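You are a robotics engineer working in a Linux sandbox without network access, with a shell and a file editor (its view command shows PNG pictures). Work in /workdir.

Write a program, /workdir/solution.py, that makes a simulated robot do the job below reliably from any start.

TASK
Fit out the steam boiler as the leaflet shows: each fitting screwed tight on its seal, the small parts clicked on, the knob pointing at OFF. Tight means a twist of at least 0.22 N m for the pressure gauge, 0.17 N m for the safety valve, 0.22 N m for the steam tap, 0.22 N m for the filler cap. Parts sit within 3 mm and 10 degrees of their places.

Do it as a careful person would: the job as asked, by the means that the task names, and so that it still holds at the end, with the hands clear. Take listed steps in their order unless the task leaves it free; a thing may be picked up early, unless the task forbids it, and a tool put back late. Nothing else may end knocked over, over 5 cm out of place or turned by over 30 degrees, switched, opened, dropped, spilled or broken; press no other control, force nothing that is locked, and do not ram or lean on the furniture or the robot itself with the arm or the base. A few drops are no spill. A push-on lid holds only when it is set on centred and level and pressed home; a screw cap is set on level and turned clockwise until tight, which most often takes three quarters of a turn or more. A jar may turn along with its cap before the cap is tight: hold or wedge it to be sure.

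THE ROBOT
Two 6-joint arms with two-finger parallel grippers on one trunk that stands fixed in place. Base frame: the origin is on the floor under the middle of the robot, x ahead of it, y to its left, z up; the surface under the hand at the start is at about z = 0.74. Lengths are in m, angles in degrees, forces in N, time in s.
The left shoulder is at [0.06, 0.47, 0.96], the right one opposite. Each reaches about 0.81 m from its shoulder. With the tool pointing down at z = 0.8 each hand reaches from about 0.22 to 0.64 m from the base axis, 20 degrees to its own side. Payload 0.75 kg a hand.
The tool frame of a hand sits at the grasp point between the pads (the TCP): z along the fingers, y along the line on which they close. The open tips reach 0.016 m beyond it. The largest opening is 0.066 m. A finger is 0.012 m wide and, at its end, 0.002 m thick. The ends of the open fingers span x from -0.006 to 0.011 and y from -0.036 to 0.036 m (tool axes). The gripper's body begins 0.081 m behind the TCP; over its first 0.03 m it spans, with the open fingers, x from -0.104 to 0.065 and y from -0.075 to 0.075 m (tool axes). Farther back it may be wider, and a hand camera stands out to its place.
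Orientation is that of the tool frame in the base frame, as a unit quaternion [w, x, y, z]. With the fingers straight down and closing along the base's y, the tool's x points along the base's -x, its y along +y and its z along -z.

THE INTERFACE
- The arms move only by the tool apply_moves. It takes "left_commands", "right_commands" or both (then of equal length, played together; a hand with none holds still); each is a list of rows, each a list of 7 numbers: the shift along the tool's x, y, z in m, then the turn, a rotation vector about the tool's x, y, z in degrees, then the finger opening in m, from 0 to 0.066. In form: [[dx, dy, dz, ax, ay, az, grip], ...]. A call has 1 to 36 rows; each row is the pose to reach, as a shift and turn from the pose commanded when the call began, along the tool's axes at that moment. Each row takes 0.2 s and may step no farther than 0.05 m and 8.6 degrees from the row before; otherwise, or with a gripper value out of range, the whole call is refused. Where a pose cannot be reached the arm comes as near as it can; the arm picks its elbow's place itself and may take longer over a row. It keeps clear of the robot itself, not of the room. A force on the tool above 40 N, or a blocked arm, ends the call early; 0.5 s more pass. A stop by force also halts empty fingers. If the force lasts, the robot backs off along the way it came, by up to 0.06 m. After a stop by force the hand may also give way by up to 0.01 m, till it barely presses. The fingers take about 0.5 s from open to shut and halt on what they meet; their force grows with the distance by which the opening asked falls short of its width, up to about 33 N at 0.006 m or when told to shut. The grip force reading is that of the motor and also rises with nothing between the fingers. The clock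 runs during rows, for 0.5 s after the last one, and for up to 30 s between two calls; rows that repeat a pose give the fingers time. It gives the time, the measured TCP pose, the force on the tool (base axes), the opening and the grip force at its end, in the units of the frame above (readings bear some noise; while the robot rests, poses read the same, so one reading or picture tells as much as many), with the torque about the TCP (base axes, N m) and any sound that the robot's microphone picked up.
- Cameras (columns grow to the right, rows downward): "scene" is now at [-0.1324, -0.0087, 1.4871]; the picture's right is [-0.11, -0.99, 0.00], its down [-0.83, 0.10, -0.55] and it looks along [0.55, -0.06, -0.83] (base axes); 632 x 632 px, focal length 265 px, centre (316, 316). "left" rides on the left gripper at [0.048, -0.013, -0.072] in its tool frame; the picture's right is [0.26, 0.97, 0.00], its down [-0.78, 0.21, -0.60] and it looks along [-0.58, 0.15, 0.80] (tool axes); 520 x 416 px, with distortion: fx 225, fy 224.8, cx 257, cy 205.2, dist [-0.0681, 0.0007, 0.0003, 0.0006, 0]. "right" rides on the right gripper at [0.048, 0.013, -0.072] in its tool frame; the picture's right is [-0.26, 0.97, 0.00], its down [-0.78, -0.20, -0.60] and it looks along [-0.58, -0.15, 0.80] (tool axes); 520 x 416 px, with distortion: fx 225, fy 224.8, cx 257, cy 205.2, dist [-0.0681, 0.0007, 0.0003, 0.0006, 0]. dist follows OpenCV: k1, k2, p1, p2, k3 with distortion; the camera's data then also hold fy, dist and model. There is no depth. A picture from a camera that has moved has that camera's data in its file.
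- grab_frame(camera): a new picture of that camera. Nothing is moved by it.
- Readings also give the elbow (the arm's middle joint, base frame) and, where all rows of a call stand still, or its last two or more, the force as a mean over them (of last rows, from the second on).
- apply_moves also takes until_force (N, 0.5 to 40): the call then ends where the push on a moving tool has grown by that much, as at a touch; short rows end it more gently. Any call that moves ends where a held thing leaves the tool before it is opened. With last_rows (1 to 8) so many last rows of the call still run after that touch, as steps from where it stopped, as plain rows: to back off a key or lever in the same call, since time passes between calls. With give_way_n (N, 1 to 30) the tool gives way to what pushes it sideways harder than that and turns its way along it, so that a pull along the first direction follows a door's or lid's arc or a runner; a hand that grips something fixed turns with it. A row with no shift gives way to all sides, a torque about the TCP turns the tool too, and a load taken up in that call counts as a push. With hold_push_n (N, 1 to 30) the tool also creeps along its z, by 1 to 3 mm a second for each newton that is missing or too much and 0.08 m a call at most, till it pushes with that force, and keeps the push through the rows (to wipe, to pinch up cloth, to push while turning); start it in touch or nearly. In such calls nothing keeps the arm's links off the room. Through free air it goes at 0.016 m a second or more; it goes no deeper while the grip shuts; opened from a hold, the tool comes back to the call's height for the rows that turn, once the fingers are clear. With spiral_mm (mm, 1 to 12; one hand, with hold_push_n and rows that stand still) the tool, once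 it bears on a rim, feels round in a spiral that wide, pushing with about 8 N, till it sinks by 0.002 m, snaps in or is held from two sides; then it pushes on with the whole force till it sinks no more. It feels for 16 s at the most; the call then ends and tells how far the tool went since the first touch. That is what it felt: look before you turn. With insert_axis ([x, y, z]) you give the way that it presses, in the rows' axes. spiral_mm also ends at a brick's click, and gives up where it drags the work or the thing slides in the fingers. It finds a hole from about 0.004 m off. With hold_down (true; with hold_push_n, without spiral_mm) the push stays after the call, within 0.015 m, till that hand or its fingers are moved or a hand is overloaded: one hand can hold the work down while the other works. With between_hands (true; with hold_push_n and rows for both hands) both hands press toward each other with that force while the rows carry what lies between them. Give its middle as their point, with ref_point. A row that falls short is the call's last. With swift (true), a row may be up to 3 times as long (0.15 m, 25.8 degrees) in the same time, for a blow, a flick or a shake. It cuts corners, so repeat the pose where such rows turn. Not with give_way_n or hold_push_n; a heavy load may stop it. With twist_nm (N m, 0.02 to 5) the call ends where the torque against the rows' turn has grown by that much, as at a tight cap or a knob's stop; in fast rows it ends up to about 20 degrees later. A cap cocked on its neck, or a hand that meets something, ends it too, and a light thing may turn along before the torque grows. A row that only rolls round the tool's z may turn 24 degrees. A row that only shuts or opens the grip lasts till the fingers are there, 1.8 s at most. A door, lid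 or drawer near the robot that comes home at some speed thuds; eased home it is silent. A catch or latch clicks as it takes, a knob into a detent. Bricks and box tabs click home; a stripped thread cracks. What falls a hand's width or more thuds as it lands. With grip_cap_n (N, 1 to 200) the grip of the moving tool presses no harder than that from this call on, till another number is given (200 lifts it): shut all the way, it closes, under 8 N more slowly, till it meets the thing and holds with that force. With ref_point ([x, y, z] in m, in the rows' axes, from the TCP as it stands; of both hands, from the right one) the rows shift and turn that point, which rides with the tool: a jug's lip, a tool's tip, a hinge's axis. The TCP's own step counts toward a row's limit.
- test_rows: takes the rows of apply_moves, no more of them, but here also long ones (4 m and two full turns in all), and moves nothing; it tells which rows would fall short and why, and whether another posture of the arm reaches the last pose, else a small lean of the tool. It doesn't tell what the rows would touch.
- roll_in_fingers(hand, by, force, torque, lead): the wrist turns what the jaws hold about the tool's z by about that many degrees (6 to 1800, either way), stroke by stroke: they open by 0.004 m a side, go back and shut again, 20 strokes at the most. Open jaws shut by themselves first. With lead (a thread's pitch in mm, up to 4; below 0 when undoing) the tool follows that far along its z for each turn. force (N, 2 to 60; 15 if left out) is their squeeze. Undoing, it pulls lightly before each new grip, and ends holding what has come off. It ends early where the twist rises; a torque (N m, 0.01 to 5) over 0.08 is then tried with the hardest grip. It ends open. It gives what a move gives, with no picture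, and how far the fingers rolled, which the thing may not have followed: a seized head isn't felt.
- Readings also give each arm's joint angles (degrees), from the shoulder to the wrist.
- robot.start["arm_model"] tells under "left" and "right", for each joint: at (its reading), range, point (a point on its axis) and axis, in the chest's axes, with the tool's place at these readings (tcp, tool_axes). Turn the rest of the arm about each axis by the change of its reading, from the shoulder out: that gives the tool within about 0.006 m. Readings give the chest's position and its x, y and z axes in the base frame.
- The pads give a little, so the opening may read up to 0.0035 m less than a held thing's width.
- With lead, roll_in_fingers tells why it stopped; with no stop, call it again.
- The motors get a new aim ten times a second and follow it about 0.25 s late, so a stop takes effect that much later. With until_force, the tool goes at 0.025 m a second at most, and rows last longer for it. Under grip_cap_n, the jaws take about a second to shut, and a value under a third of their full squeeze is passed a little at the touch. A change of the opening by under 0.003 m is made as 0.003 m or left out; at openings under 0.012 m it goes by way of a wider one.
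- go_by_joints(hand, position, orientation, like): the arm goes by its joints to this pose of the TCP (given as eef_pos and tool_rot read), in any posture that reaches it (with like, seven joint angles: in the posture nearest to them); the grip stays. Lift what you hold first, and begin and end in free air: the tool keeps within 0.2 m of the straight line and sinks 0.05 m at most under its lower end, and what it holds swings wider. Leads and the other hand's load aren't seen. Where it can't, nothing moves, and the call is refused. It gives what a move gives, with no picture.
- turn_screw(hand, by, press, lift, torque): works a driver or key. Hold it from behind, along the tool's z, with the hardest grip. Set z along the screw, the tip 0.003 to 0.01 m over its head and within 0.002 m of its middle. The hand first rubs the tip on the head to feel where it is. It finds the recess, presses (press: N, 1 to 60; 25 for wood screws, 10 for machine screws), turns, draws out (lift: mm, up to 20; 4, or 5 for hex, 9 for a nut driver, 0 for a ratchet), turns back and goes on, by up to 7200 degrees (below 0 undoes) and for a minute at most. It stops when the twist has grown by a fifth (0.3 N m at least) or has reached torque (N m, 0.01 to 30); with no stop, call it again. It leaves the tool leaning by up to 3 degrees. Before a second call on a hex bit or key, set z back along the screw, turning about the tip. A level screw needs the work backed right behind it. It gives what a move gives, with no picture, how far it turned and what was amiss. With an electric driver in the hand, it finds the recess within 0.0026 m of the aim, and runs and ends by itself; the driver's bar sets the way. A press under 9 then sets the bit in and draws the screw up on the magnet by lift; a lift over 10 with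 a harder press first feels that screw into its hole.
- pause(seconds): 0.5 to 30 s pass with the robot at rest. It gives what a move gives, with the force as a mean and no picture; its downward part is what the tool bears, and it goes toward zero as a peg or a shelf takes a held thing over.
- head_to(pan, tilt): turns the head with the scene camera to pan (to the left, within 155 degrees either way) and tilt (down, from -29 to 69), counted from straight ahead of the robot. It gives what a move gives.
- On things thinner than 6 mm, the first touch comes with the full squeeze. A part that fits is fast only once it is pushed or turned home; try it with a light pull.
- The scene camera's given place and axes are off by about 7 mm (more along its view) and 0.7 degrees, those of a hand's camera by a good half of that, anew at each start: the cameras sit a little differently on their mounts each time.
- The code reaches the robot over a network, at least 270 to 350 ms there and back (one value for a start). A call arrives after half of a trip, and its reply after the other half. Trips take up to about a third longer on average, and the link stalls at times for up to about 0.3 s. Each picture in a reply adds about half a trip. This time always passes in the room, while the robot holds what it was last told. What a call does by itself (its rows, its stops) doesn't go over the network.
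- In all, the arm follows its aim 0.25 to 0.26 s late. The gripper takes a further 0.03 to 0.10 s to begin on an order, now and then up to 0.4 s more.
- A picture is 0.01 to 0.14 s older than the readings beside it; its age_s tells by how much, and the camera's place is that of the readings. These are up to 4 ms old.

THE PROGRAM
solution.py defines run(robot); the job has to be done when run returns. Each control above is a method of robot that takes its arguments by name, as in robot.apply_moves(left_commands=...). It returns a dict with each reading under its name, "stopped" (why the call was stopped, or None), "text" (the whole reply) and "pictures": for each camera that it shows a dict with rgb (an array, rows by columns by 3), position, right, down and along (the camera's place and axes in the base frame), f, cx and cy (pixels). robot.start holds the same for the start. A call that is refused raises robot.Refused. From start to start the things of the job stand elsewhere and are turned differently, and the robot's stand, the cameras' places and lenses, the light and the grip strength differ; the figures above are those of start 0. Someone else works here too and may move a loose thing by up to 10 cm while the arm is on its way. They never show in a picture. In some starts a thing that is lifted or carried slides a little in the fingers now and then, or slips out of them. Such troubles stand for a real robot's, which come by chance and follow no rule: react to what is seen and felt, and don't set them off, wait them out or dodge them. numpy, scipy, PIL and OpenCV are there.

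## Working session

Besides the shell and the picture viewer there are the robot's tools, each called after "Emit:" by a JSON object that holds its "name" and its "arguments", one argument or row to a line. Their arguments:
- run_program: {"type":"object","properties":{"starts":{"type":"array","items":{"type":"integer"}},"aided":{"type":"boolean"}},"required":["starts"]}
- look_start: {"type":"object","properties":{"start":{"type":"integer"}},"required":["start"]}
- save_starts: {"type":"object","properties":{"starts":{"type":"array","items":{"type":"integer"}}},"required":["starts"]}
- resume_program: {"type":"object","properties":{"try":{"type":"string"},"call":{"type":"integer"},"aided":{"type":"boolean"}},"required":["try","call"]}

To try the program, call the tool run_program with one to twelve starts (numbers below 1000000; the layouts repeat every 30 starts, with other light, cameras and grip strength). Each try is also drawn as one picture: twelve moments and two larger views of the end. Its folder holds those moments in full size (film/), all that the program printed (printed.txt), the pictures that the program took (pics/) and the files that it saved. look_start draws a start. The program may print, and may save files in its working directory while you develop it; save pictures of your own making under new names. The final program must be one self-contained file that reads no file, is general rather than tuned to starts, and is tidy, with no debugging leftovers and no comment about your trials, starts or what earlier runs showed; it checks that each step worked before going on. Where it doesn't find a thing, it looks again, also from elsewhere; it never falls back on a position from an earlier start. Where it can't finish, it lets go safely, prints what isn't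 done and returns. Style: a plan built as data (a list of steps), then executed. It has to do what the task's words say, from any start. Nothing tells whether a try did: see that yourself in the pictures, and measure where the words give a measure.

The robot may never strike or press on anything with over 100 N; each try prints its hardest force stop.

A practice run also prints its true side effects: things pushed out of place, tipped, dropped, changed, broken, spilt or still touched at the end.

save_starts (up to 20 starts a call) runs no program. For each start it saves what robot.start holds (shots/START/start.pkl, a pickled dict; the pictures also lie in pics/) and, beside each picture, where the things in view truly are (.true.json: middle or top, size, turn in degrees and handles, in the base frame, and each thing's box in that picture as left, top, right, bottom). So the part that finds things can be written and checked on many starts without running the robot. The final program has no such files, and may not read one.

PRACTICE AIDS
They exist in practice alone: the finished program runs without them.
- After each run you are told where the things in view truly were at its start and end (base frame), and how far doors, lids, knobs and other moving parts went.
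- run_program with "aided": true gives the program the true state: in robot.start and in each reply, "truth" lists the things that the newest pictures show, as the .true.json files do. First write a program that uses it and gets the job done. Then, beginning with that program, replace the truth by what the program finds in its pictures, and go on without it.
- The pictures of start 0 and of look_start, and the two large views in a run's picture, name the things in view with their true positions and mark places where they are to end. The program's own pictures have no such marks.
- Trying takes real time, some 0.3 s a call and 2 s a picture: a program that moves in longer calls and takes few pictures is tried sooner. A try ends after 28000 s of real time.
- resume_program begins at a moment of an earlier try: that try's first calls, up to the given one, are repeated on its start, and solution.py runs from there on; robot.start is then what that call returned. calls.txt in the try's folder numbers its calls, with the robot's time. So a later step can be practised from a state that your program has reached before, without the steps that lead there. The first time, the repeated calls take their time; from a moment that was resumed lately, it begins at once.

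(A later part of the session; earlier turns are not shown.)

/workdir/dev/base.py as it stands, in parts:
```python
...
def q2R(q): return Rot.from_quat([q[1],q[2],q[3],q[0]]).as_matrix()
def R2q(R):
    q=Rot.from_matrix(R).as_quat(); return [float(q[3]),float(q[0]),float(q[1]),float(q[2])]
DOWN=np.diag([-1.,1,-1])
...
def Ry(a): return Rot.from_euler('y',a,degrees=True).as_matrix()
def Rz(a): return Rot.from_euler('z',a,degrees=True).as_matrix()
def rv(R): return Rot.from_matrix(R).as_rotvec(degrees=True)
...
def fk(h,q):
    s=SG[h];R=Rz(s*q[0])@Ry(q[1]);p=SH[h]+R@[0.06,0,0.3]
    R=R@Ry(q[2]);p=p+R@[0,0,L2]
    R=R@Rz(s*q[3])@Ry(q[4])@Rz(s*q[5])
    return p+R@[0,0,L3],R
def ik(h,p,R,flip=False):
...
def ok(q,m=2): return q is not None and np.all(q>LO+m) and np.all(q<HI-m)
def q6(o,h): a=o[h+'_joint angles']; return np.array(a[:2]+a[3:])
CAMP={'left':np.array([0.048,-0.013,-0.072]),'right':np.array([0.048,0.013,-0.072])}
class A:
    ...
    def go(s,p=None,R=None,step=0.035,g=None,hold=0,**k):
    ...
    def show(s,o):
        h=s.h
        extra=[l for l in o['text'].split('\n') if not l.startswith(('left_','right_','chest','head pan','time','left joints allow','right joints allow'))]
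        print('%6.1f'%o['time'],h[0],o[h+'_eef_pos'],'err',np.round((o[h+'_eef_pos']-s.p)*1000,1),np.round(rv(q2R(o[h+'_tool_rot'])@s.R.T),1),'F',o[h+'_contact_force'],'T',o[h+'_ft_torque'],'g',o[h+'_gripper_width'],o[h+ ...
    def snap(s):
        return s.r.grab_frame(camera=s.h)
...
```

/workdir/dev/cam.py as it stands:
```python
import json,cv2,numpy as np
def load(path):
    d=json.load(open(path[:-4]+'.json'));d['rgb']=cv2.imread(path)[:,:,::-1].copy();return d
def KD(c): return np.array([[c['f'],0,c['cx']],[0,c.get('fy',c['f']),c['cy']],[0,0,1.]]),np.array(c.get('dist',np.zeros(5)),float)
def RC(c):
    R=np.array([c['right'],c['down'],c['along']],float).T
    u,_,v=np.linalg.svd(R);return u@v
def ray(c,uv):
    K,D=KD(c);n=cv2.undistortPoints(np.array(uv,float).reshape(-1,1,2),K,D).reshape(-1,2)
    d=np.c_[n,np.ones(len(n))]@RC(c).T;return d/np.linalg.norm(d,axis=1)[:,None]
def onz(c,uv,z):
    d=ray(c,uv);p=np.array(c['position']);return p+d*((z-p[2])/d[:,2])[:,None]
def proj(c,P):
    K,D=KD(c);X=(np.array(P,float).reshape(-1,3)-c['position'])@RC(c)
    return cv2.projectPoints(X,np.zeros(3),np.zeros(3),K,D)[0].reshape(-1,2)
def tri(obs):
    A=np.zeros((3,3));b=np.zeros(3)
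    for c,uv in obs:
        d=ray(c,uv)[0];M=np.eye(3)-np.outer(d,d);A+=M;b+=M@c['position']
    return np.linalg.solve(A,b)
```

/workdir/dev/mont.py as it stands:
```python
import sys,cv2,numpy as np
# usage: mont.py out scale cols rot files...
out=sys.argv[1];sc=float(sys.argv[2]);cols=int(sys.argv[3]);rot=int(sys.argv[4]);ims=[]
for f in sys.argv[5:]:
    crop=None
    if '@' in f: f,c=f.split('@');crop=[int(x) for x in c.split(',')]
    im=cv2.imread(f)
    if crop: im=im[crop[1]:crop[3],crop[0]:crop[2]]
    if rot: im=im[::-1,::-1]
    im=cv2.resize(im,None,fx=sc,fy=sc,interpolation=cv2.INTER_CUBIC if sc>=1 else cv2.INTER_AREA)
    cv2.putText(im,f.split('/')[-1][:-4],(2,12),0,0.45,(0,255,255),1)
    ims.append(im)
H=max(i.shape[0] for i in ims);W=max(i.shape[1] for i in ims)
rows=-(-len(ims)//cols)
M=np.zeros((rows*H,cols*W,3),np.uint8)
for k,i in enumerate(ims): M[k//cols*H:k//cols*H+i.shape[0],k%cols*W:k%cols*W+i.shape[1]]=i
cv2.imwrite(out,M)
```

```bash
cd /workdir; cat >> dev/base.py <<'E'
CAMR={'left':np.array([[0.2572,0.9663,0.0],[-0.7755,0.2064,-0.5966],[-0.5765,0.1534,0.8026]]).T,
      'right':np.array([[-0.2572,0.9663,0.0],[-0.7755,-0.2064,-0.5966],[-0.5765,-0.1534,0.8026]]).T}
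def jgo(s,q1,g=None,verbose=True):
    """joint-space move through rows"""
    if g is not None: s.g=g
    qm=q6(s.o,s.h);c=[ik(s.h,s.p,s.R,f) for f in (False,True)]
    q0=min([x for x in c if x is not None],key=lambda x:np.abs(x-qm).sum())
    P=[fk(s.h,q0+(q1-q0)*t) for t in np.linspace(0,1,400)]
    W=[];lp,lR=s.p,s.R
    for i,(p,R) in enumerate(P):
        if i==len(P)-1 or np.linalg.norm(p-lp)>0.035 or np.linalg.norm(rv(lR.T@R))>7: W.append((p,R));lp,lR=p,R
    while W:
        n=0
        while n<min(36,len(W)) and np.linalg.norm(rv(s.R.T@W[n][1]))<170: n+=1
        rows=[list(s.R.T@(p-s.p))+list(rv(s.R.T@R))+[s.g] for p,R in W[:n]]
        o=s.r.apply_moves(**{s.h+'_commands':rows});s.o=o;s.p,s.R=W[n-1];W=W[n:]
    if verbose: s.show(o)
    return o
A.jgo=jgo
def to(s,p,R,g=None):
    q=ik(s.h,p,R)
    if not ok(q): print('UNREACHABLE',s.h,p,q);return None
    return s.jgo(q,g)
A.to=to
def toolforcam(h,pc,target,up):
    z=np.array(target,float)-pc;z/=np.linalg.norm(z);x=np.cross(z,up);x/=np.linalg.norm(x);y=np.cross(z,x)
    Rc=np.c_[x,y,z];R=Rc@CAMR[h].T;u,_,v=np.linalg.svd(R);R=u@v
    return pc-R@CAMP[h],R
E
cat > dev/e1.py <<'E'
def run(robot):
    L=A(robot,'left');R=A(robot,'right')
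    R.go([0.3,-0.4,1.05],DOWN)
    L.go([0.3,0.4,1.05],DOWN)
    for a,ps in ((L,[(0.70,0.20,0.98),(0.68,0.12,0.98),(0.66,0.18,0.93),(0.66,0.08,0.93),(0.64,0.12,0.90)]),(R,[(0.72,-0.10,0.98),(0.68,-0.02,0.98),(0.68,-0.10,0.93),(0.67,-0.03,0.93),(0.65,-0.05,0.89)])):
        sg=1 if a.h=='left' else -1
        q=np.array([0,-20,100,0,30,0.]);a.jgo(q)
        q[5]=170;a.jgo(q)
        for p in ps:
            Rt=Rz(-sg*14)@Ry(-80)@DOWN@Rz(180+sg*25)
            q=ik(a.h,p,Rt);print(q)
            if q is None: continue
            if q[5]<-100: q[5]+=360
            if ok(q): a.jgo(q);a.snap()
        a.jgo(np.array([0,-20,100,0,30,170.]))
        a.to([0.3,sg*0.4,1.05],DOWN)
E
python3 - <<'E'
import sys;sys.path.insert(0,'/workdir/dev')
from base import *
np.set_printoptions(precision=2,suppress=True)
for h,ps in (('left',[(0.70,0.20,0.98),(0.68,0.12,0.98),(0.66,0.18,0.93),(0.66,0.08,0.93),(0.64,0.12,0.90)]),('right',[(0.72,-0.10,0.98),(0.68,-0.02,0.98),(0.68,-0.10,0.93),(0.67,-0.03,0.93),(0.65,-0.05,0.89)])):
    sg=1 if h=='left' else -1
    print(fk(h,[0,-20,100,0,30,0])[0])
    for p in ps:
      for r in (25,-25):
        Rt=Rz(-sg*14)@Ry(-80)@DOWN@Rz(180+sg*r)
        print(h,p,r,ik(h,p,Rt),Rt@CAMR[h][:,2])
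E
```

```text
[0.5  0.47 1.25]
left (0.7, 0.2, 0.98) 25 [  26.35   39.1    78.78 -144.59   21.32  -56.34] [ 0.69 -0.07 -0.72]
left (0.7, 0.2, 0.98) -25 [  26.35   39.1    78.78 -144.59   21.32   -6.34] [ 0.6  -0.54 -0.59]
left (0.68, 0.12, 0.98) 25 [  35.18   43.59   70.23 -120.79   24.47  -77.94] [ 0.69 -0.07 -0.72]
left (0.68, 0.12, 0.98) -25 [  35.18   43.59   70.23 -120.79   24.47  -27.94] [ 0.6  -0.54 -0.59]
left (0.66, 0.18, 0.93) 25 [  30.66   40.23   87.97 -147.73   31.92  -50.21] [ 0.69 -0.07 -0.72]
left (0.66, 0.18, 0.93) -25 [  30.66   40.23   87.97 -147.73   31.92   -0.21] [ 0.6  -0.54 -0.59]
left (0.66, 0.08, 0.93) 25 [  39.94   50.14   68.   -121.55   30.36  -74.73] [ 0.69 -0.07 -0.72]
left (0.66, 0.08, 0.93) -25 [  39.94   50.14   68.   -121.55   30.36  -24.73] [ 0.6  -0.54 -0.59]
left (0.64, 0.12, 0.9) 25 [  37.86   46.52   82.33 -137.16   35.87  -57.53] [ 0.69 -0.07 -0.72]
left (0.64, 0.12, 0.9) -25 [  37.86   46.52   82.33 -137.16   35.87   -7.53] [ 0.6  -0.54 -0.59]
[ 0.5  -0.47  1.25]
right (0.72, -0.1, 0.98) 25 [  34.51   54.02   50.06  -99.21   20.46 -101.47] [ 0.69  0.07 -0.72]
right (0.72, -0.1, 0.98) -25 [ 34.51  54.02  50.06 -99.21  20.46 -51.47] [ 0.6   0.54 -0.59]
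right (0.68, -0.02, 0.98) 25 [  43.17   60.59   37.14  -83.29   28.9  -117.12] [ 0.69  0.07 -0.72]
right (0.68, -0.02, 0.98) -25 [ 43.17  60.59  37.14 -83.29  28.9  -67.12] [ 0.6   0.54 -0.59]
right (0.68, -0.1, 0.93) 25 [  36.93   50.79   66.69 -124.58   27.77  -72.87] [ 0.69  0.07 -0.72]
right (0.68, -0.1, 0.93) -25 [  36.93   50.79   66.69 -124.58   27.77  -22.87] [ 0.6   0.54 -0.59]
right (0.67, -0.03, 0.93) 25 [  43.13   59.71   48.71 -102.59   29.42  -95.1 ] [ 0.69  0.07 -0.72]
right (0.67, -0.03, 0.93) -25 [  43.13   59.71   48.71 -102.59   29.42  -45.1 ] [ 0.6   0.54 -0.59]
right (0.65, -0.05, 0.89) 25 [  43.03   57.13   62.36 -119.72   33.38  -75.14] [ 0.69  0.07 -0.72]
right (0.65, -0.05, 0.89) -25 [  43.03   57.13   62.36 -119.72   33.38  -25.14] [ 0.6   0.54 -0.59]
```

```bash
cd /workdir; cat > dev/e1.py <<'E'
def run(robot):
    L=A(robot,'left');R=A(robot,'right')
    R.go([0.3,-0.4,1.05],DOWN)
    L.go([0.3,0.4,1.05],DOWN)
    for a,ps in ((L,[(0.72,0.22,1.0),(0.71,0.12,1.0),(0.68,0.20,0.94),(0.68,0.10,0.94),(0.65,0.14,0.90)]),(R,[(0.74,-0.08,1.0),(0.70,0.0,1.0),(0.70,-0.08,0.94),(0.68,0.0,0.94),(0.66,-0.04,0.90)])):
        sg=1 if a.h=='left' else -1
        q=np.array([0,-20,110,0,-25,0.]);a.jgo(q)
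        q[5]=120;a.jgo(q)
        for p in ps:
            Rt=Rz(-sg*14)@Ry(-85)@DOWN@Rz(180+sg*25)
            q=ik(a.h,p,Rt,True);print(q)
            if ok(q): a.jgo(q);a.snap()
        a.jgo(np.array([0,-20,110,0,-25,120.]))
        a.jgo(np.array([0,-20,110,0,-25,0.]))
        a.to([0.3,sg*0.4,1.05],DOWN)
E
cat dev/base.py dev/e1.py > solution.py
```

```text
(no output)
```

Emit:
{"name": "run_program", "arguments": {
  "starts": [0]
}}

```text
start 0: the program ran to its end; ended at 61 s after 28 calls; force stops 2, the hardest at 54 N; side effects: none; picture: runs/005_start0/film.png
truly, at the start (base frame, m): blue seal middle [0.454, 0.379, 0.764], turned -118.0 degrees; red seal middle [0.421, 0.317, 0.764], turned -118.0 degrees; green seal middle [0.52, 0.344, 0.764], turned -118.0 degrees; black seal middle [0.487, 0.282, 0.764], turned -118.0 degrees; strainer middle [0.291, 0.23, 0.759], turned 105.0 degrees; pressure gauge middle [0.568, -0.437, 0.762], turned 49.0 degrees; safety valve middle [0.642, -0.297, 0.753], turned 118.0 degrees; steam tap middle [0.306, -0.402, 0.751], turned 27.0 degrees; filler cap middle [0.57, -0.311, 0.773], turned 96.0 degrees; red handwheel middle [0.374, -0.261, 0.748], turned -95.0 degrees; green lamp lens middle [0.317, -0.006, 0.748], turned -40.0 degrees; heat knob middle [0.69, -0.181, 0.75], turned -176.0 degrees; blue outlet stopper middle [0.388, -0.465, 0.75], turned -123.0 degrees; stopper stand middle [0.305, -0.205, 0.75], turned -90.0 degrees; seal board middle [0.473, 0.329, 0.754], turned -118.0 degrees
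truly, at the end (base frame, m): blue seal middle [0.454, 0.379, 0.764], turned -118.0 degrees; red seal middle [0.421, 0.317, 0.764], turned -118.0 degrees; green seal middle [0.52, 0.344, 0.764], turned -118.0 degrees; black seal middle [0.487, 0.282, 0.764], turned -118.0 degrees; strainer middle [0.291, 0.23, 0.759], turned 105.0 degrees; pressure gauge middle [0.568, -0.437, 0.762], turned 49.0 degrees; safety valve middle [0.642, -0.297, 0.753], turned 118.0 degrees; steam tap middle [0.306, -0.402, 0.751], turned 27.0 degrees; filler cap middle [0.57, -0.311, 0.773], turned 96.0 degrees; red handwheel middle [0.374, -0.261, 0.748], turned -95.0 degrees; green lamp lens middle [0.317, -0.006, 0.748], turned -40.0 degrees; heat knob middle [0.69, -0.181, 0.75], turned -176.0 degrees; blue outlet stopper middle [0.388, -0.465, 0.75], turned -123.0 degrees; seal board middle [0.473, 0.329, 0.754], turned -118.0 degrees; fitting board middle [0.5, -0.305, 0.75], turned -90.0 degrees; stopper stand middle [0.305, -0.205, 0.75], turned -90.0 degrees
ar as the arm can: row 14 (row 14: joint 6 at its end (1 is at the shoulder); short by 0.026 m and 7.0 degrees)', 'stops so far: 2, the hardest at 54 N']
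  40.2 r [0.5167, -0.4428, 1.2461] err [  21.7   27.2 -100.9] [ 3.3 28.1  4.3] F [-10.3, 0.9, -5.5] T [-0.1, 0.44, 0.13] g 0.0661 0.1 ["right hand out of reach, approached as far as the arm can: row 13 (row 13: the arm can't take that pose from this posture; short by 0.014 m and 4.0 degrees)", 'stops so far: 2, the hardest at 54 N']
  44.6 r [0.5168, -0.4432, 1.2498] err [ 21.8  26.8 -97.2] [ 3.5 27.1  4.9] F [2.9, -1.6, 1.4] T [0.06, 0.1, 0.19] g 0.0661 0.1 ['stops so far: 2, the hardest at 54 N']
[ 35.08075096  63.68231778  30.48335931  93.09977093 -21.02895347
  63.60377031]
  45.7 r [0.5198, -0.4415, 1.2469] err [-220.2 -361.5  246.9] [-29.1  -7.4  -8. ] F [-6.6, -1.8, 0.8] T [-0.08, 0.25, 0.4] g 0.0661 0.1 ["right hand out of reach, approached as far as the arm can: row 1 (row 1: the arm can't take that pose from this posture; short by 0.03 m and 3.0 degrees)", 'stops so far: 2, the hardest at 54 N']
None
[ 37.42327581  57.33702291  54.98968191  56.04746946 -28.51607689
 104.62399499]
  49.0 r [0.4929, -0.4665, 1.1811] err [-207.1 -386.5  241.1] [-29.   -5.7  -8.1] F [12.2, 2.5, 3.9] T [0.05, 0.41, -0.22] g 0.0661 0.2 ['stops so far: 2, the hardest at 54 N']
[ 44.67049781  70.97136308  27.39674645  85.67065341 -30.63806524
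  72.98731672]
[ 43.19269571  60.69337516  56.49882969  56.64066304 -35.57308531
 106.77519924]
  50.8 r [0.4629, -0.4491, 1.1235] err [-197.1 -409.1  223.5] [-29.6  -5.9  -7.9] F [12.3, -0.7, 1.2] T [-0.07, 0.41, 0.02] g 0.0661 0.1 ['stops so far: 2, the hardest at 54 N']
  53.2 r [0.4731, -0.4583, 1.2619] err [-21.9  11.7 -85.1] [ 0.5 21.1  5.4] F [1.6, 0.4, -4.3] T [0.07, 0.02, -0.04] g 0.0661 0.0 ['right hand out of reach, approached as far as the arm can: row 5 (row 5: joint 6 at its end (1 is at the shoulder); short by 0.033 m and 2.0 degrees)', 'stops so far: 2, the hardest at 54 N']
  57.9 r [0.472, -0.4593, 1.2652] err [-23.   10.7 -81.8] [ 0.4 20.9  5.2] F [3.5, -3.1, -1.7] T [-0.1, -0.12, 0.14] g 0.0661 0.1 ['stops so far: 2, the hardest at 54 N']
  60.7 r [0.4184, -0.4156, 1.1261] err [118.4 -15.6  76.1] [  9.7 -50.7   5.6] F [11.4, -2.9, 3.2] T [-0.47, -0.52, 0.26] g 0.0661 0.1 ['right hand out of reach, approached as far as the arm can: row 7 (row 7: joint 6 at its end (1 is at the shoulder); short by 0.018 m and 5.0 degrees)', 'stops so far: 2, the hardest at 54 N']
```

```bash
cd /workdir; cut -c1-420 runs/005_start0/printed.txt | head -24; ls runs/005_start0/pics/*.png
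```

```text
   2.5 r [0.301, -0.3992, 1.0485] err [ 1.   0.8 -1.5] [0.3 1.1 0.1] F [10.9, 3.6, 5.4] T [-0.23, 0.4, -0.03] g 0.0661 0.2 
   5.0 l [0.299, 0.3972, 1.0471] err [-1.  -2.8 -2.9] [-0.1  0.7 -0.2] F [12.0, -4.6, 4.5] T [0.2, 0.39, 0.03] g 0.0661 0.1 
   8.5 l [0.5115, 0.4414, 1.2447] err [  16.5  -28.6 -102.3] [-3.7 28.2 -4.5] F [-7.1, -1.3, -6.3] T [0.05, 0.48, -0.08] g 0.0661 0.0 ["left hand out of reach, approached as far as the arm can: row 13 (row 13: the arm can't take that pose from this posture; short by 0.015 m and 4.0 degrees)"]
  12.8 l [0.5116, 0.4435, 1.2513] err [ 16.6 -26.5 -95.7] [-3.3 26.7 -4.6] F [-1.7, 2.5, 1.1] T [0.06, 0.2, -0.41] g 0.0661 0.0 
[ 23.38444217  40.21104864  76.09164861  24.44247162 -23.11453891
 133.1390151 ]
  16.7 l [0.5394, 0.1614, 0.8623] err [-180.6  -58.6 -137.7] [-2.9 27.1 -4.3] F [-10.8, 7.5, 6.0] T [0.02, 0.18, -0.04] g 0.0661 0.1 
[ 33.45900294  48.2343104   60.75997056  56.06421471 -23.578111
 103.0488008 ]
  18.8 l [0.5529, 0.1527, 0.8636] err [-157.1   32.7 -136.4] [-0.3 26.  -2.1] F [7.9, -1.9, 1.1] T [-0.12, 0.67, -0.64] g 0.0651 0.1 ['stops so far: 1, the hardest at 54 N', 'stopped in row 3 (left hand): the force on the tool passed its limit at 54 N (the readings are from after the stop); the commanded pose is now the measured one']
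[ 27.46666178  41.95056295  86.26245353  23.60797819 -35.40084107
 136.58707972]
  21.0 l [0.503, 0.227, 0.8307] err [-177.    27.  -109.3] [-1.  25.5 -2.7] F [3.4, -3.8, 6.5] T [0.08, 0.36, 0.02] g 0.0661 0.1 ['stops so far: 1, the hardest at 54 N']
[ 37.02344471  51.14701371  67.54723644  46.96618497 -32.21046696
 114.93656235]
  22.9 l [0.5111, 0.2154, 0.8258] err [-168.9  115.4 -114.2] [ 0.4 25.8  0.6] F [5.0, -0.9, -0.7] T [-0.03, 0.46, -0.34] g 0.0655 0.1 ['stops so far: 2, the hardest at 54 N', 'stopped in row 3 (left hand): the force on the tool passed its limit at 50 N (the readings are from after the stop); the commanded pose is now the measured one']
[ 35.38986691  47.81609422  83.88234338  33.35475149 -41.36124546
 130.66345046]
  24.7 l [0.4635, 0.2501, 0.7987] err [-186.5  110.1 -101.3] [ 0.8 26.2  0.2] F [6.4, -6.6, -7.2] T [0.07, 0.39, 0.01] g 0.0661 0.0 ['stops so far: 2, the hardest at 54 N']
  28.6 l [0.5785, 0.4719, 1.0945] err [  83.5    1.9 -252.5] [-17.9  37.5  -8.2] F [0.9, 0.5, -8.7] T [-0.14, -0.16, -0.11] g 0.0661 0.0 ['left hand out of reach, approached as far as the arm can: row 12 (row 12: joint 6 at its end (1 is at the shoulder); short by 0.027 m and 2.0 degrees)', 'stops so far: 2, the hardest at 54 N']
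  32.9 l [0.5777, 0.4732, 1.0984] err [  82.7    3.2 -248.6] [-17.7  37.1  -8. ] F [10.9, 0.9, -2.5] T [0.09, 0.21, 0.13] g 0.0661 0.1 ['stops so far: 2, the hardest at 54 N']
  36.6 l [0.3185, 0.367, 0.9783] err [ 18.5 -33.  -71.7] [-23.8  13.4  -3.1] F [13.7, -1.1, -1.0] T [-0.06, -0.39, 0.18] g 0.0661 0.1 ['left hand out of reach, approached as far as the arm can: row 14 (row 14: joint 6 at its end (1 is at the shoulder); short by 0.026 m and 7.0 degrees)', 'stops so far: 2, the hardest at 54 N']
  40.2 r [0.5167, -0.4428, 1.2461] err [  21.7   27.2 -100.9] [ 3.3 28.1  4.3] F [-10.3, 0.9, -5.5] T [-0.1, 0.44, 0.13] g 0.0661 0.1 ["right hand out of reach, approached as far as the arm can: row 13 (row 13: the arm can't take that pose from this posture; short by 0.014 m and 4.0 degrees)", 'stops so far: 2, the hardest at 54 N']
  44.6 r [0.5168, -0.4432, 1.2498] err [ 21.8  26.8 -97.2] [ 3.5 27.1  4.9] F [2.9, -1.6, 1.4] T [0.06, 0.1, 0.19] g 0.0661 0.1 ['stops so far: 2, the hardest at 54 N']
runs/005_start0/pics/000_left.png
runs/005_start0/pics/000_right.png
runs/005_start0/pics/000_scene.png
runs/005_start0/pics/008_left.png
runs/005_start0/pics/010_left.png
runs/005_start0/pics/012_left.png
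runs/005_start0/pics/015_left.png
runs/005_start0/pics/017_left.png
runs/005_start0/pics/027_right.png
runs/005_start0/pics/029_right.png
runs/005_start0/pics/032_right.png
```

View /workdir/runs/005_start0/film.png

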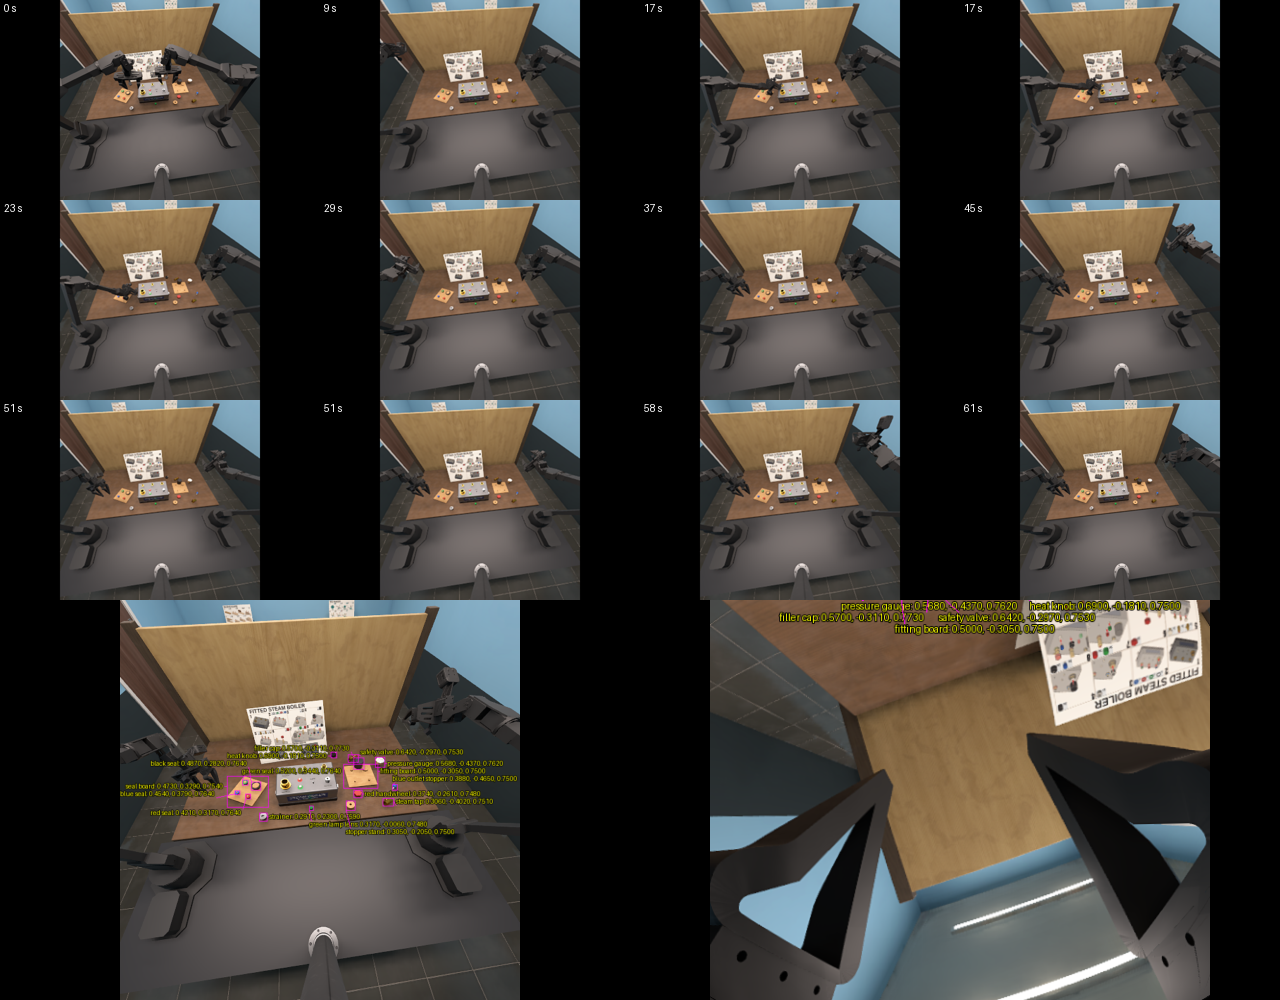

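```bash
cd /workdir; cat >> dev/base.py <<'E'
def byj(s,p,R,q=None):
    k={} if q is None else {'like':[float(x) for x in list(q[:2])+[0]+list(q[2:])]}
    try: o=s.r.go_by_joints(hand=s.h,position=[float(x) for x in p],orientation=R2q(R),**k)
    except s.r.Refused as e: print('REFUSED',e);return None
    s.o=o;s.p=np.array(p,float);s.R=R;s.show(o);return o
A.byj=byj
_show=A.show
def show(s,o):
    _show(s,o)
    if o['stopped'] or 'out of reach' in o['text']:
        s.p=np.array(o[s.h+'_eef_pos']);s.R=q2R(o[s.h+'_tool_rot'])
A.show=show
E
cat > dev/e1.py <<'E'
def run(robot):
    L=A(robot,'left');R=A(robot,'right')
    R.go([0.3,-0.4,1.05],DOWN)
    L.go([0.3,0.4,1.05],DOWN)
    for a,ps in ((L,[(0.72,0.22,1.0),(0.71,0.12,1.0),(0.68,0.20,0.94),(0.68,0.10,0.94),(0.65,0.14,0.90)]),(R,[(0.74,-0.08,1.0),(0.70,0.0,1.0),(0.70,-0.08,0.94),(0.68,0.0,0.94),(0.66,-0.04,0.90)])):
        sg=1 if a.h=='left' else -1
        Rt=Rz(-sg*14)@Ry(-85)@DOWN@Rz(180+sg*25)
        p=(0.62,sg*0.25,1.1)
        if not a.byj(p,Rt,ik(a.h,p,Rt,True)): continue
        for p in ps:
            if a.go(p,Rt): a.snap()
        a.go((0.62,sg*0.25,1.1))
        a.byj([0.3,sg*0.4,1.05],DOWN,ik(a.h,[0.3,sg*0.4,1.05],DOWN))
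E
cat dev/base.py dev/e1.py > solution.py
```

```text
(no output)
```

Emit:
{"name": "run_program", "arguments": {
  "starts": [0]
}}

```text
start 0: the program ran to its end; ended at 39 s after 24 calls; force stops 1, the hardest at 50 N; side effects: none; picture: runs/006_start0/film.png
truly, at the start (base frame, m): blue seal middle [0.454, 0.379, 0.764], turned -118.0 degrees; red seal middle [0.421, 0.317, 0.764], turned -118.0 degrees; green seal middle [0.52, 0.344, 0.764], turned -118.0 degrees; black seal middle [0.487, 0.282, 0.764], turned -118.0 degrees; strainer middle [0.291, 0.23, 0.759], turned 105.0 degrees; pressure gauge middle [0.568, -0.437, 0.762], turned 49.0 degrees; safety valve middle [0.642, -0.297, 0.753], turned 118.0 degrees; steam tap middle [0.306, -0.402, 0.751], turned 27.0 degrees; filler cap middle [0.57, -0.311, 0.773], turned 96.0 degrees; red handwheel middle [0.374, -0.261, 0.748], turned -95.0 degrees; green lamp lens middle [0.317, -0.006, 0.748], turned -40.0 degrees; heat knob middle [0.69, -0.181, 0.75], turned -176.0 degrees; blue outlet stopper middle [0.388, -0.465, 0.75], turned -123.0 degrees; stopper stand middle [0.305, -0.205, 0.75], turned -90.0 degrees; seal board middle [0.473, 0.329, 0.754], turned -118.0 degrees
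truly, at the end (base frame, m): red seal middle [0.421, 0.317, 0.764], turned -118.0 degrees; green seal middle [0.52, 0.344, 0.764], turned -118.0 degrees; black seal middle [0.487, 0.282, 0.764], turned -118.0 degrees; strainer middle [0.291, 0.23, 0.759], turned 105.0 degrees; pressure gauge middle [0.568, -0.437, 0.762], turned 49.0 degrees; safety valve middle [0.642, -0.297, 0.753], turned 118.0 degrees; steam tap middle [0.306, -0.402, 0.751], turned 27.0 degrees; filler cap middle [0.57, -0.311, 0.773], turned 96.0 degrees; red handwheel middle [0.374, -0.261, 0.748], turned -95.0 degrees; red lamp lens middle [0.598, 0.043, 0.748], turned 179.0 degrees; green lamp lens middle [0.317, -0.006, 0.748], turned -40.0 degrees; heat knob middle [0.69, -0.181, 0.75], turned -176.0 degrees; blue outlet stopper middle [0.388, -0.465, 0.75], turned -123.0 degrees; seal board middle [0.473, 0.329, 0.754], turned -118.0 degrees; stopper stand middle [0.305, -0.205, 0.75], turned -90.0 degrees; fitting board middle [0.5, -0.305, 0.75], turned -90.0 degrees
   2.5 r [0.3015, -0.399, 1.0486] err [ 1.5  1.  -1.4] [0.3 1.  0.1] F [11.0, 3.6, 5.4] T [-0.24, 0.41, -0.03] g 0.0661 0.2 
   5.0 l [0.2993, 0.3977, 1.0473] err [-0.7 -2.3 -2.7] [-0.2  0.7 -0.2] F [12.0, -4.6, 4.5] T [0.22, 0.39, 0.03] g 0.0661 0.1 
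   8.2 l [0.6185, 0.2513, 1.089] err [ -1.5   1.3 -11. ] [ 0.9  1.2 -0.1] F [-12.1, 6.4, -0.1] T [0.18, 0.31, -0.24] g 0.0661 0.1 
  10.1 l [0.7167, 0.221, 0.9878] err [ -3.3   1.  -12.2] [0.6 1.1 0. ] F [-20.5, 6.7, 1.5] T [-0.11, -0.36, 0.2] g 0.0661 0.0 
  12.2 l [0.7091, 0.122, 0.9851] err [ -0.9   2.  -14.9] [ 0.7  1.2 -0.2] F [-16.9, 11.8, 3.9] T [0.08, 0.27, -0.35] g 0.0661 0.1 
  14.2 l [0.6788, 0.2, 0.905] err [ -1.2   0.  -35. ] [ 1.4  3.  -0. ] F [17.7, -9.6, -9.8] T [0.05, 0.37, -0.1] g 0.0661 0.1 
  16.1 l [0.6774, 0.1031, 0.929] err [ -2.6   3.1 -11. ] [ 0.7  1.  -0. ] F [-17.3, 12.3, 4.5] T [-0.01, -0.36, 0.22] g 0.0661 0.2 
  18.0 l [0.6505, 0.1357, 0.8841] err [  0.5  -4.3 -15.9] [-0.5  1.6  0.1] F [15.7, -12.2, -2.1] T [-0.19, 0.81, 0.18] g 0.0661 0.1 
  20.8 l [0.625, 0.2458, 1.0747] err [  5.   -4.2 -25.3] [ 0.9  2.  -0.1] F [14.2, -7.0, -3.1] T [-0.03, -0.31, 0.12] g 0.0661 0.0 
  23.9 l [0.303, 0.3977, 1.0442] err [ 3.  -2.3 -5.8] [0.  0.8 0. ] F [12.1, -4.4, 3.1] T [-0.2, -0.37, 0.0] g 0.0661 0.1 
  27.1 r [0.619, -0.2509, 1.0895] err [ -1.   -0.9 -10.5] [-1.   1.4  0.2] F [-11.1, -6.0, 0.9] T [-0.19, 0.37, 0.28] g 0.0661 0.1 
  29.5 r [0.7408, -0.0826, 0.9856] err [  0.8  -2.6 -14.4] [-0.8  1.1 -0. ] F [-12.2, -10.1, 7.6] T [-0.05, -0.07, 0.25] g 0.0661 0.1 
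UNREACHABLE right [0.7 0.  1. ] 1 3
  31.5 r [0.6992, -0.0831, 0.8966] err [ -0.8  -3.1 -43.4] [-1.7  3.2  0. ] F [21.1, 13.7, -10.3] T [0.07, 0.33, 0.3] g 0.0661 0.1 
UNREACHABLE right [0.68 0.   0.94] 2 3
  33.3 r [0.6759, -0.0632, 0.899] err [ 15.9 -23.2  -1. ] [-1.6 -0.1 -1.7] F [1.2, -13.5, 7.9] T [-0.37, -0.02, 1.25] g 0.0661 0.1 
  35.0 r [0.6765, -0.0695, 0.9008] err [  56.5  180.5 -199.2] [ 0.5 -0.1 -2.1] F [-4.0, -4.9, 2.3] T [0.04, -0.26, -0.07] g 0.0661 0.0 ['stops so far: 1, the hardest at 50 N', 'stopped in row 2 (right hand): the force on the tool passed its limit at 50 N (the readings are from after the stop); the commanded pose is now the measured one']
  38.5 r [0.3027, -0.3975, 1.0444] err [ 2.7  2.5 -5.6] [-0.2  0.9 -0.2] F [10.2, 4.1, 3.4] T [0.22, -0.35, -0.03] g 0.0661 0.2 ['stops so far: 1, the hardest at 50 N']
```

```bash
cd /workdir; ls runs/006_start0/pics/*.png; P=runs/006_start0/pics; python3 dev/mont.py dev/m.png 1.0 3 0 $(ls $P/0[0-9][1-9]_[lr]*.png $P/0[1-9]0_[lr]*.png | sort)
```

```text
runs/006_start0/pics/000_left.png
runs/006_start0/pics/000_right.png
runs/006_start0/pics/000_scene.png
runs/006_start0/pics/007_left.png
runs/006_start0/pics/009_left.png
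runs/006_start0/pics/011_left.png
runs/006_start0/pics/014_left.png
runs/006_start0/pics/016_left.png
runs/006_start0/pics/023_right.png
runs/006_start0/pics/025_right.png
runs/006_start0/pics/027_right.pngls: cannot access 'runs/006_start0/pics/0[1-9]0_[lr]*.png': No such file or directory
```

View /workdir/dev/m.png

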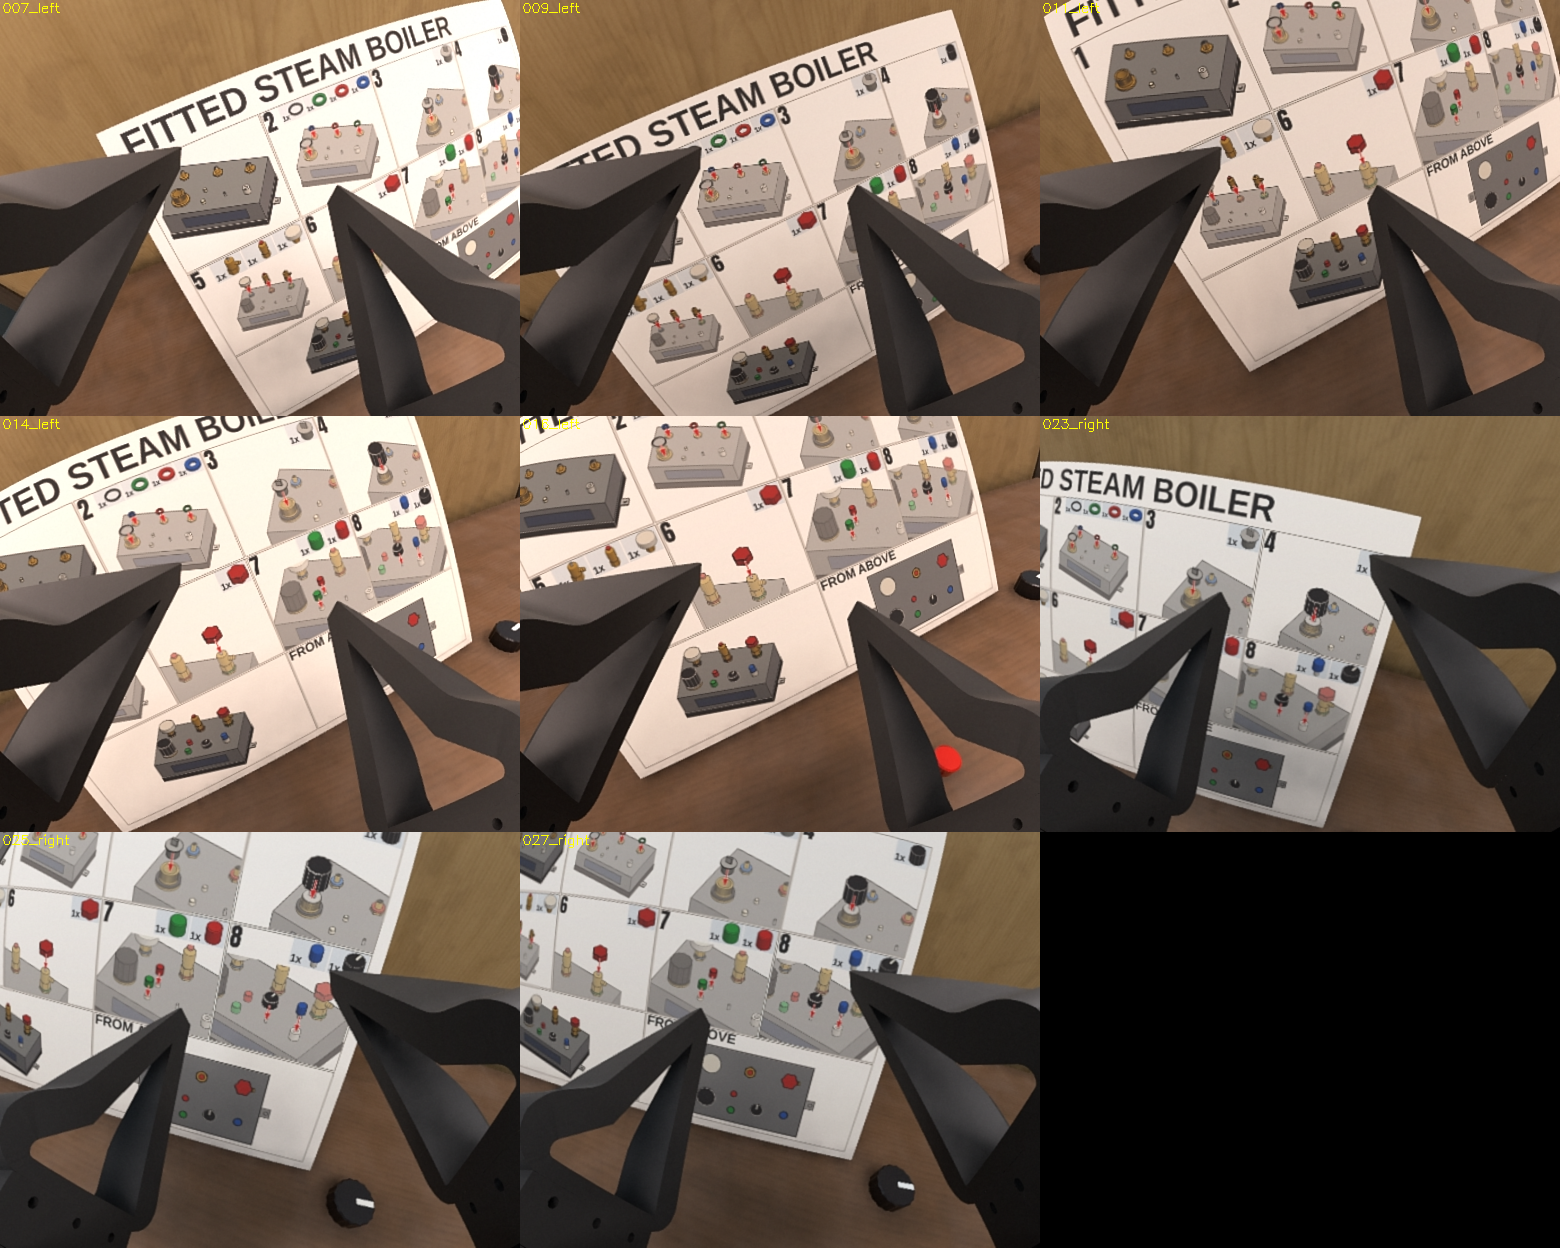

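```bash
cd /workdir; P=runs/006_start0/pics; python3 dev/mont.py dev/m.png 4 3 0 $P/014_left.png@105,40,230,165 $P/011_left.png@150,130,275,255 $P/016_left.png@145,190,270,315 $P/025_right.png@130,0,255,125 $P/025_right.png@215,110,340,235 $P/027_right.png@175,200,300,325
```

```text
(no output)
```

View /workdir/dev/m.png

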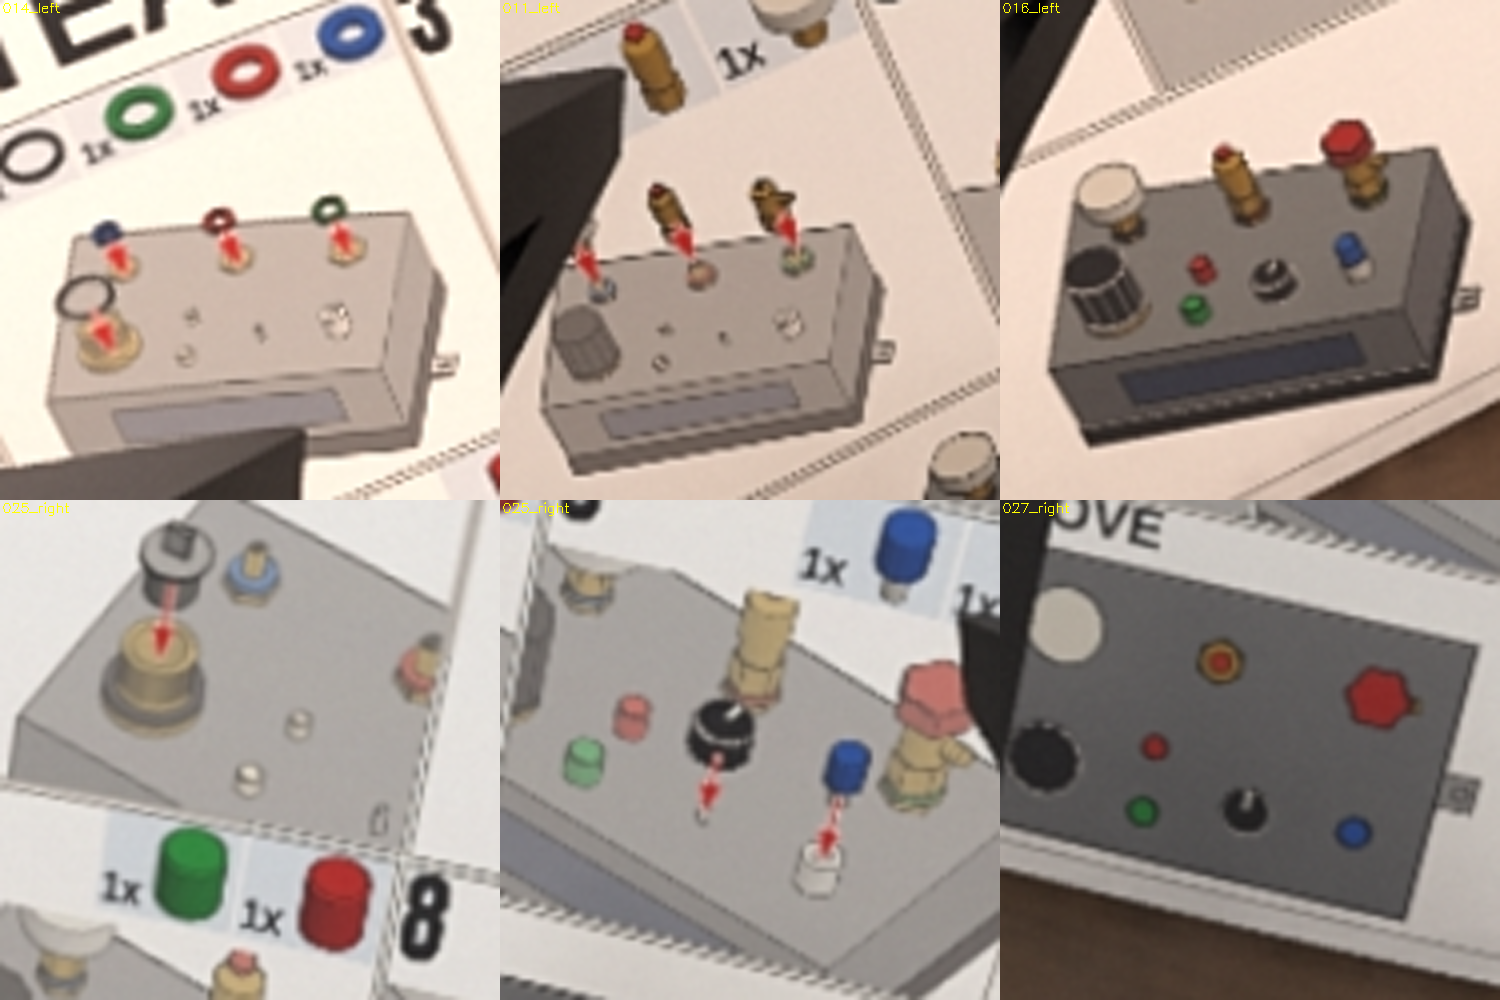

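```bash
cd /workdir; cat > dev/top.py <<'E'
import sys;sys.path.insert(0,'/workdir/dev')
from cam import *
def warp(c,z,x0,x1,y0,y1,res):
    xs=np.arange(x1,x0,-res);ys=np.arange(y1,y0,-res)
    X,Y=np.meshgrid(xs,ys,indexing='ij');P=np.c_[X.ravel(),Y.ravel(),np.full(X.size,z)]
    uv=proj(c,P).astype(np.float32).reshape(X.shape+(2,))
    return cv2.remap(c['rgb'],uv[...,0],uv[...,1],cv2.INTER_CUBIC)
if __name__=='__main__':
    T=[]
    for s in range(30):
        c=load(f'/workdir/shots/{s}/pics/000_scene.png')
        w=np.ascontiguousarray(warp(c,0.838,0.3,0.7,-0.3,0.3,0.002)[:200,:300,::-1])
        for x in (0.4,0.5,0.6): cv2.line(w,(0,int((0.7-x)/.002)),(8,int((0.7-x)/.002)),(0,255,255));cv2.line(w,(146,int((0.7-x)/.002)),(154,int((0.7-x)/.002)),(0,255,255))
        cv2.putText(w,str(s),(2,12),0,0.5,(0,255,255),1);T.append(w)
    cv2.imwrite('/workdir/dev/m.png',np.vstack([np.hstack(T[i:i+5]) for i in range(0,30,5)]))
E
python3 dev/top.py
```

```text
(no output)
```

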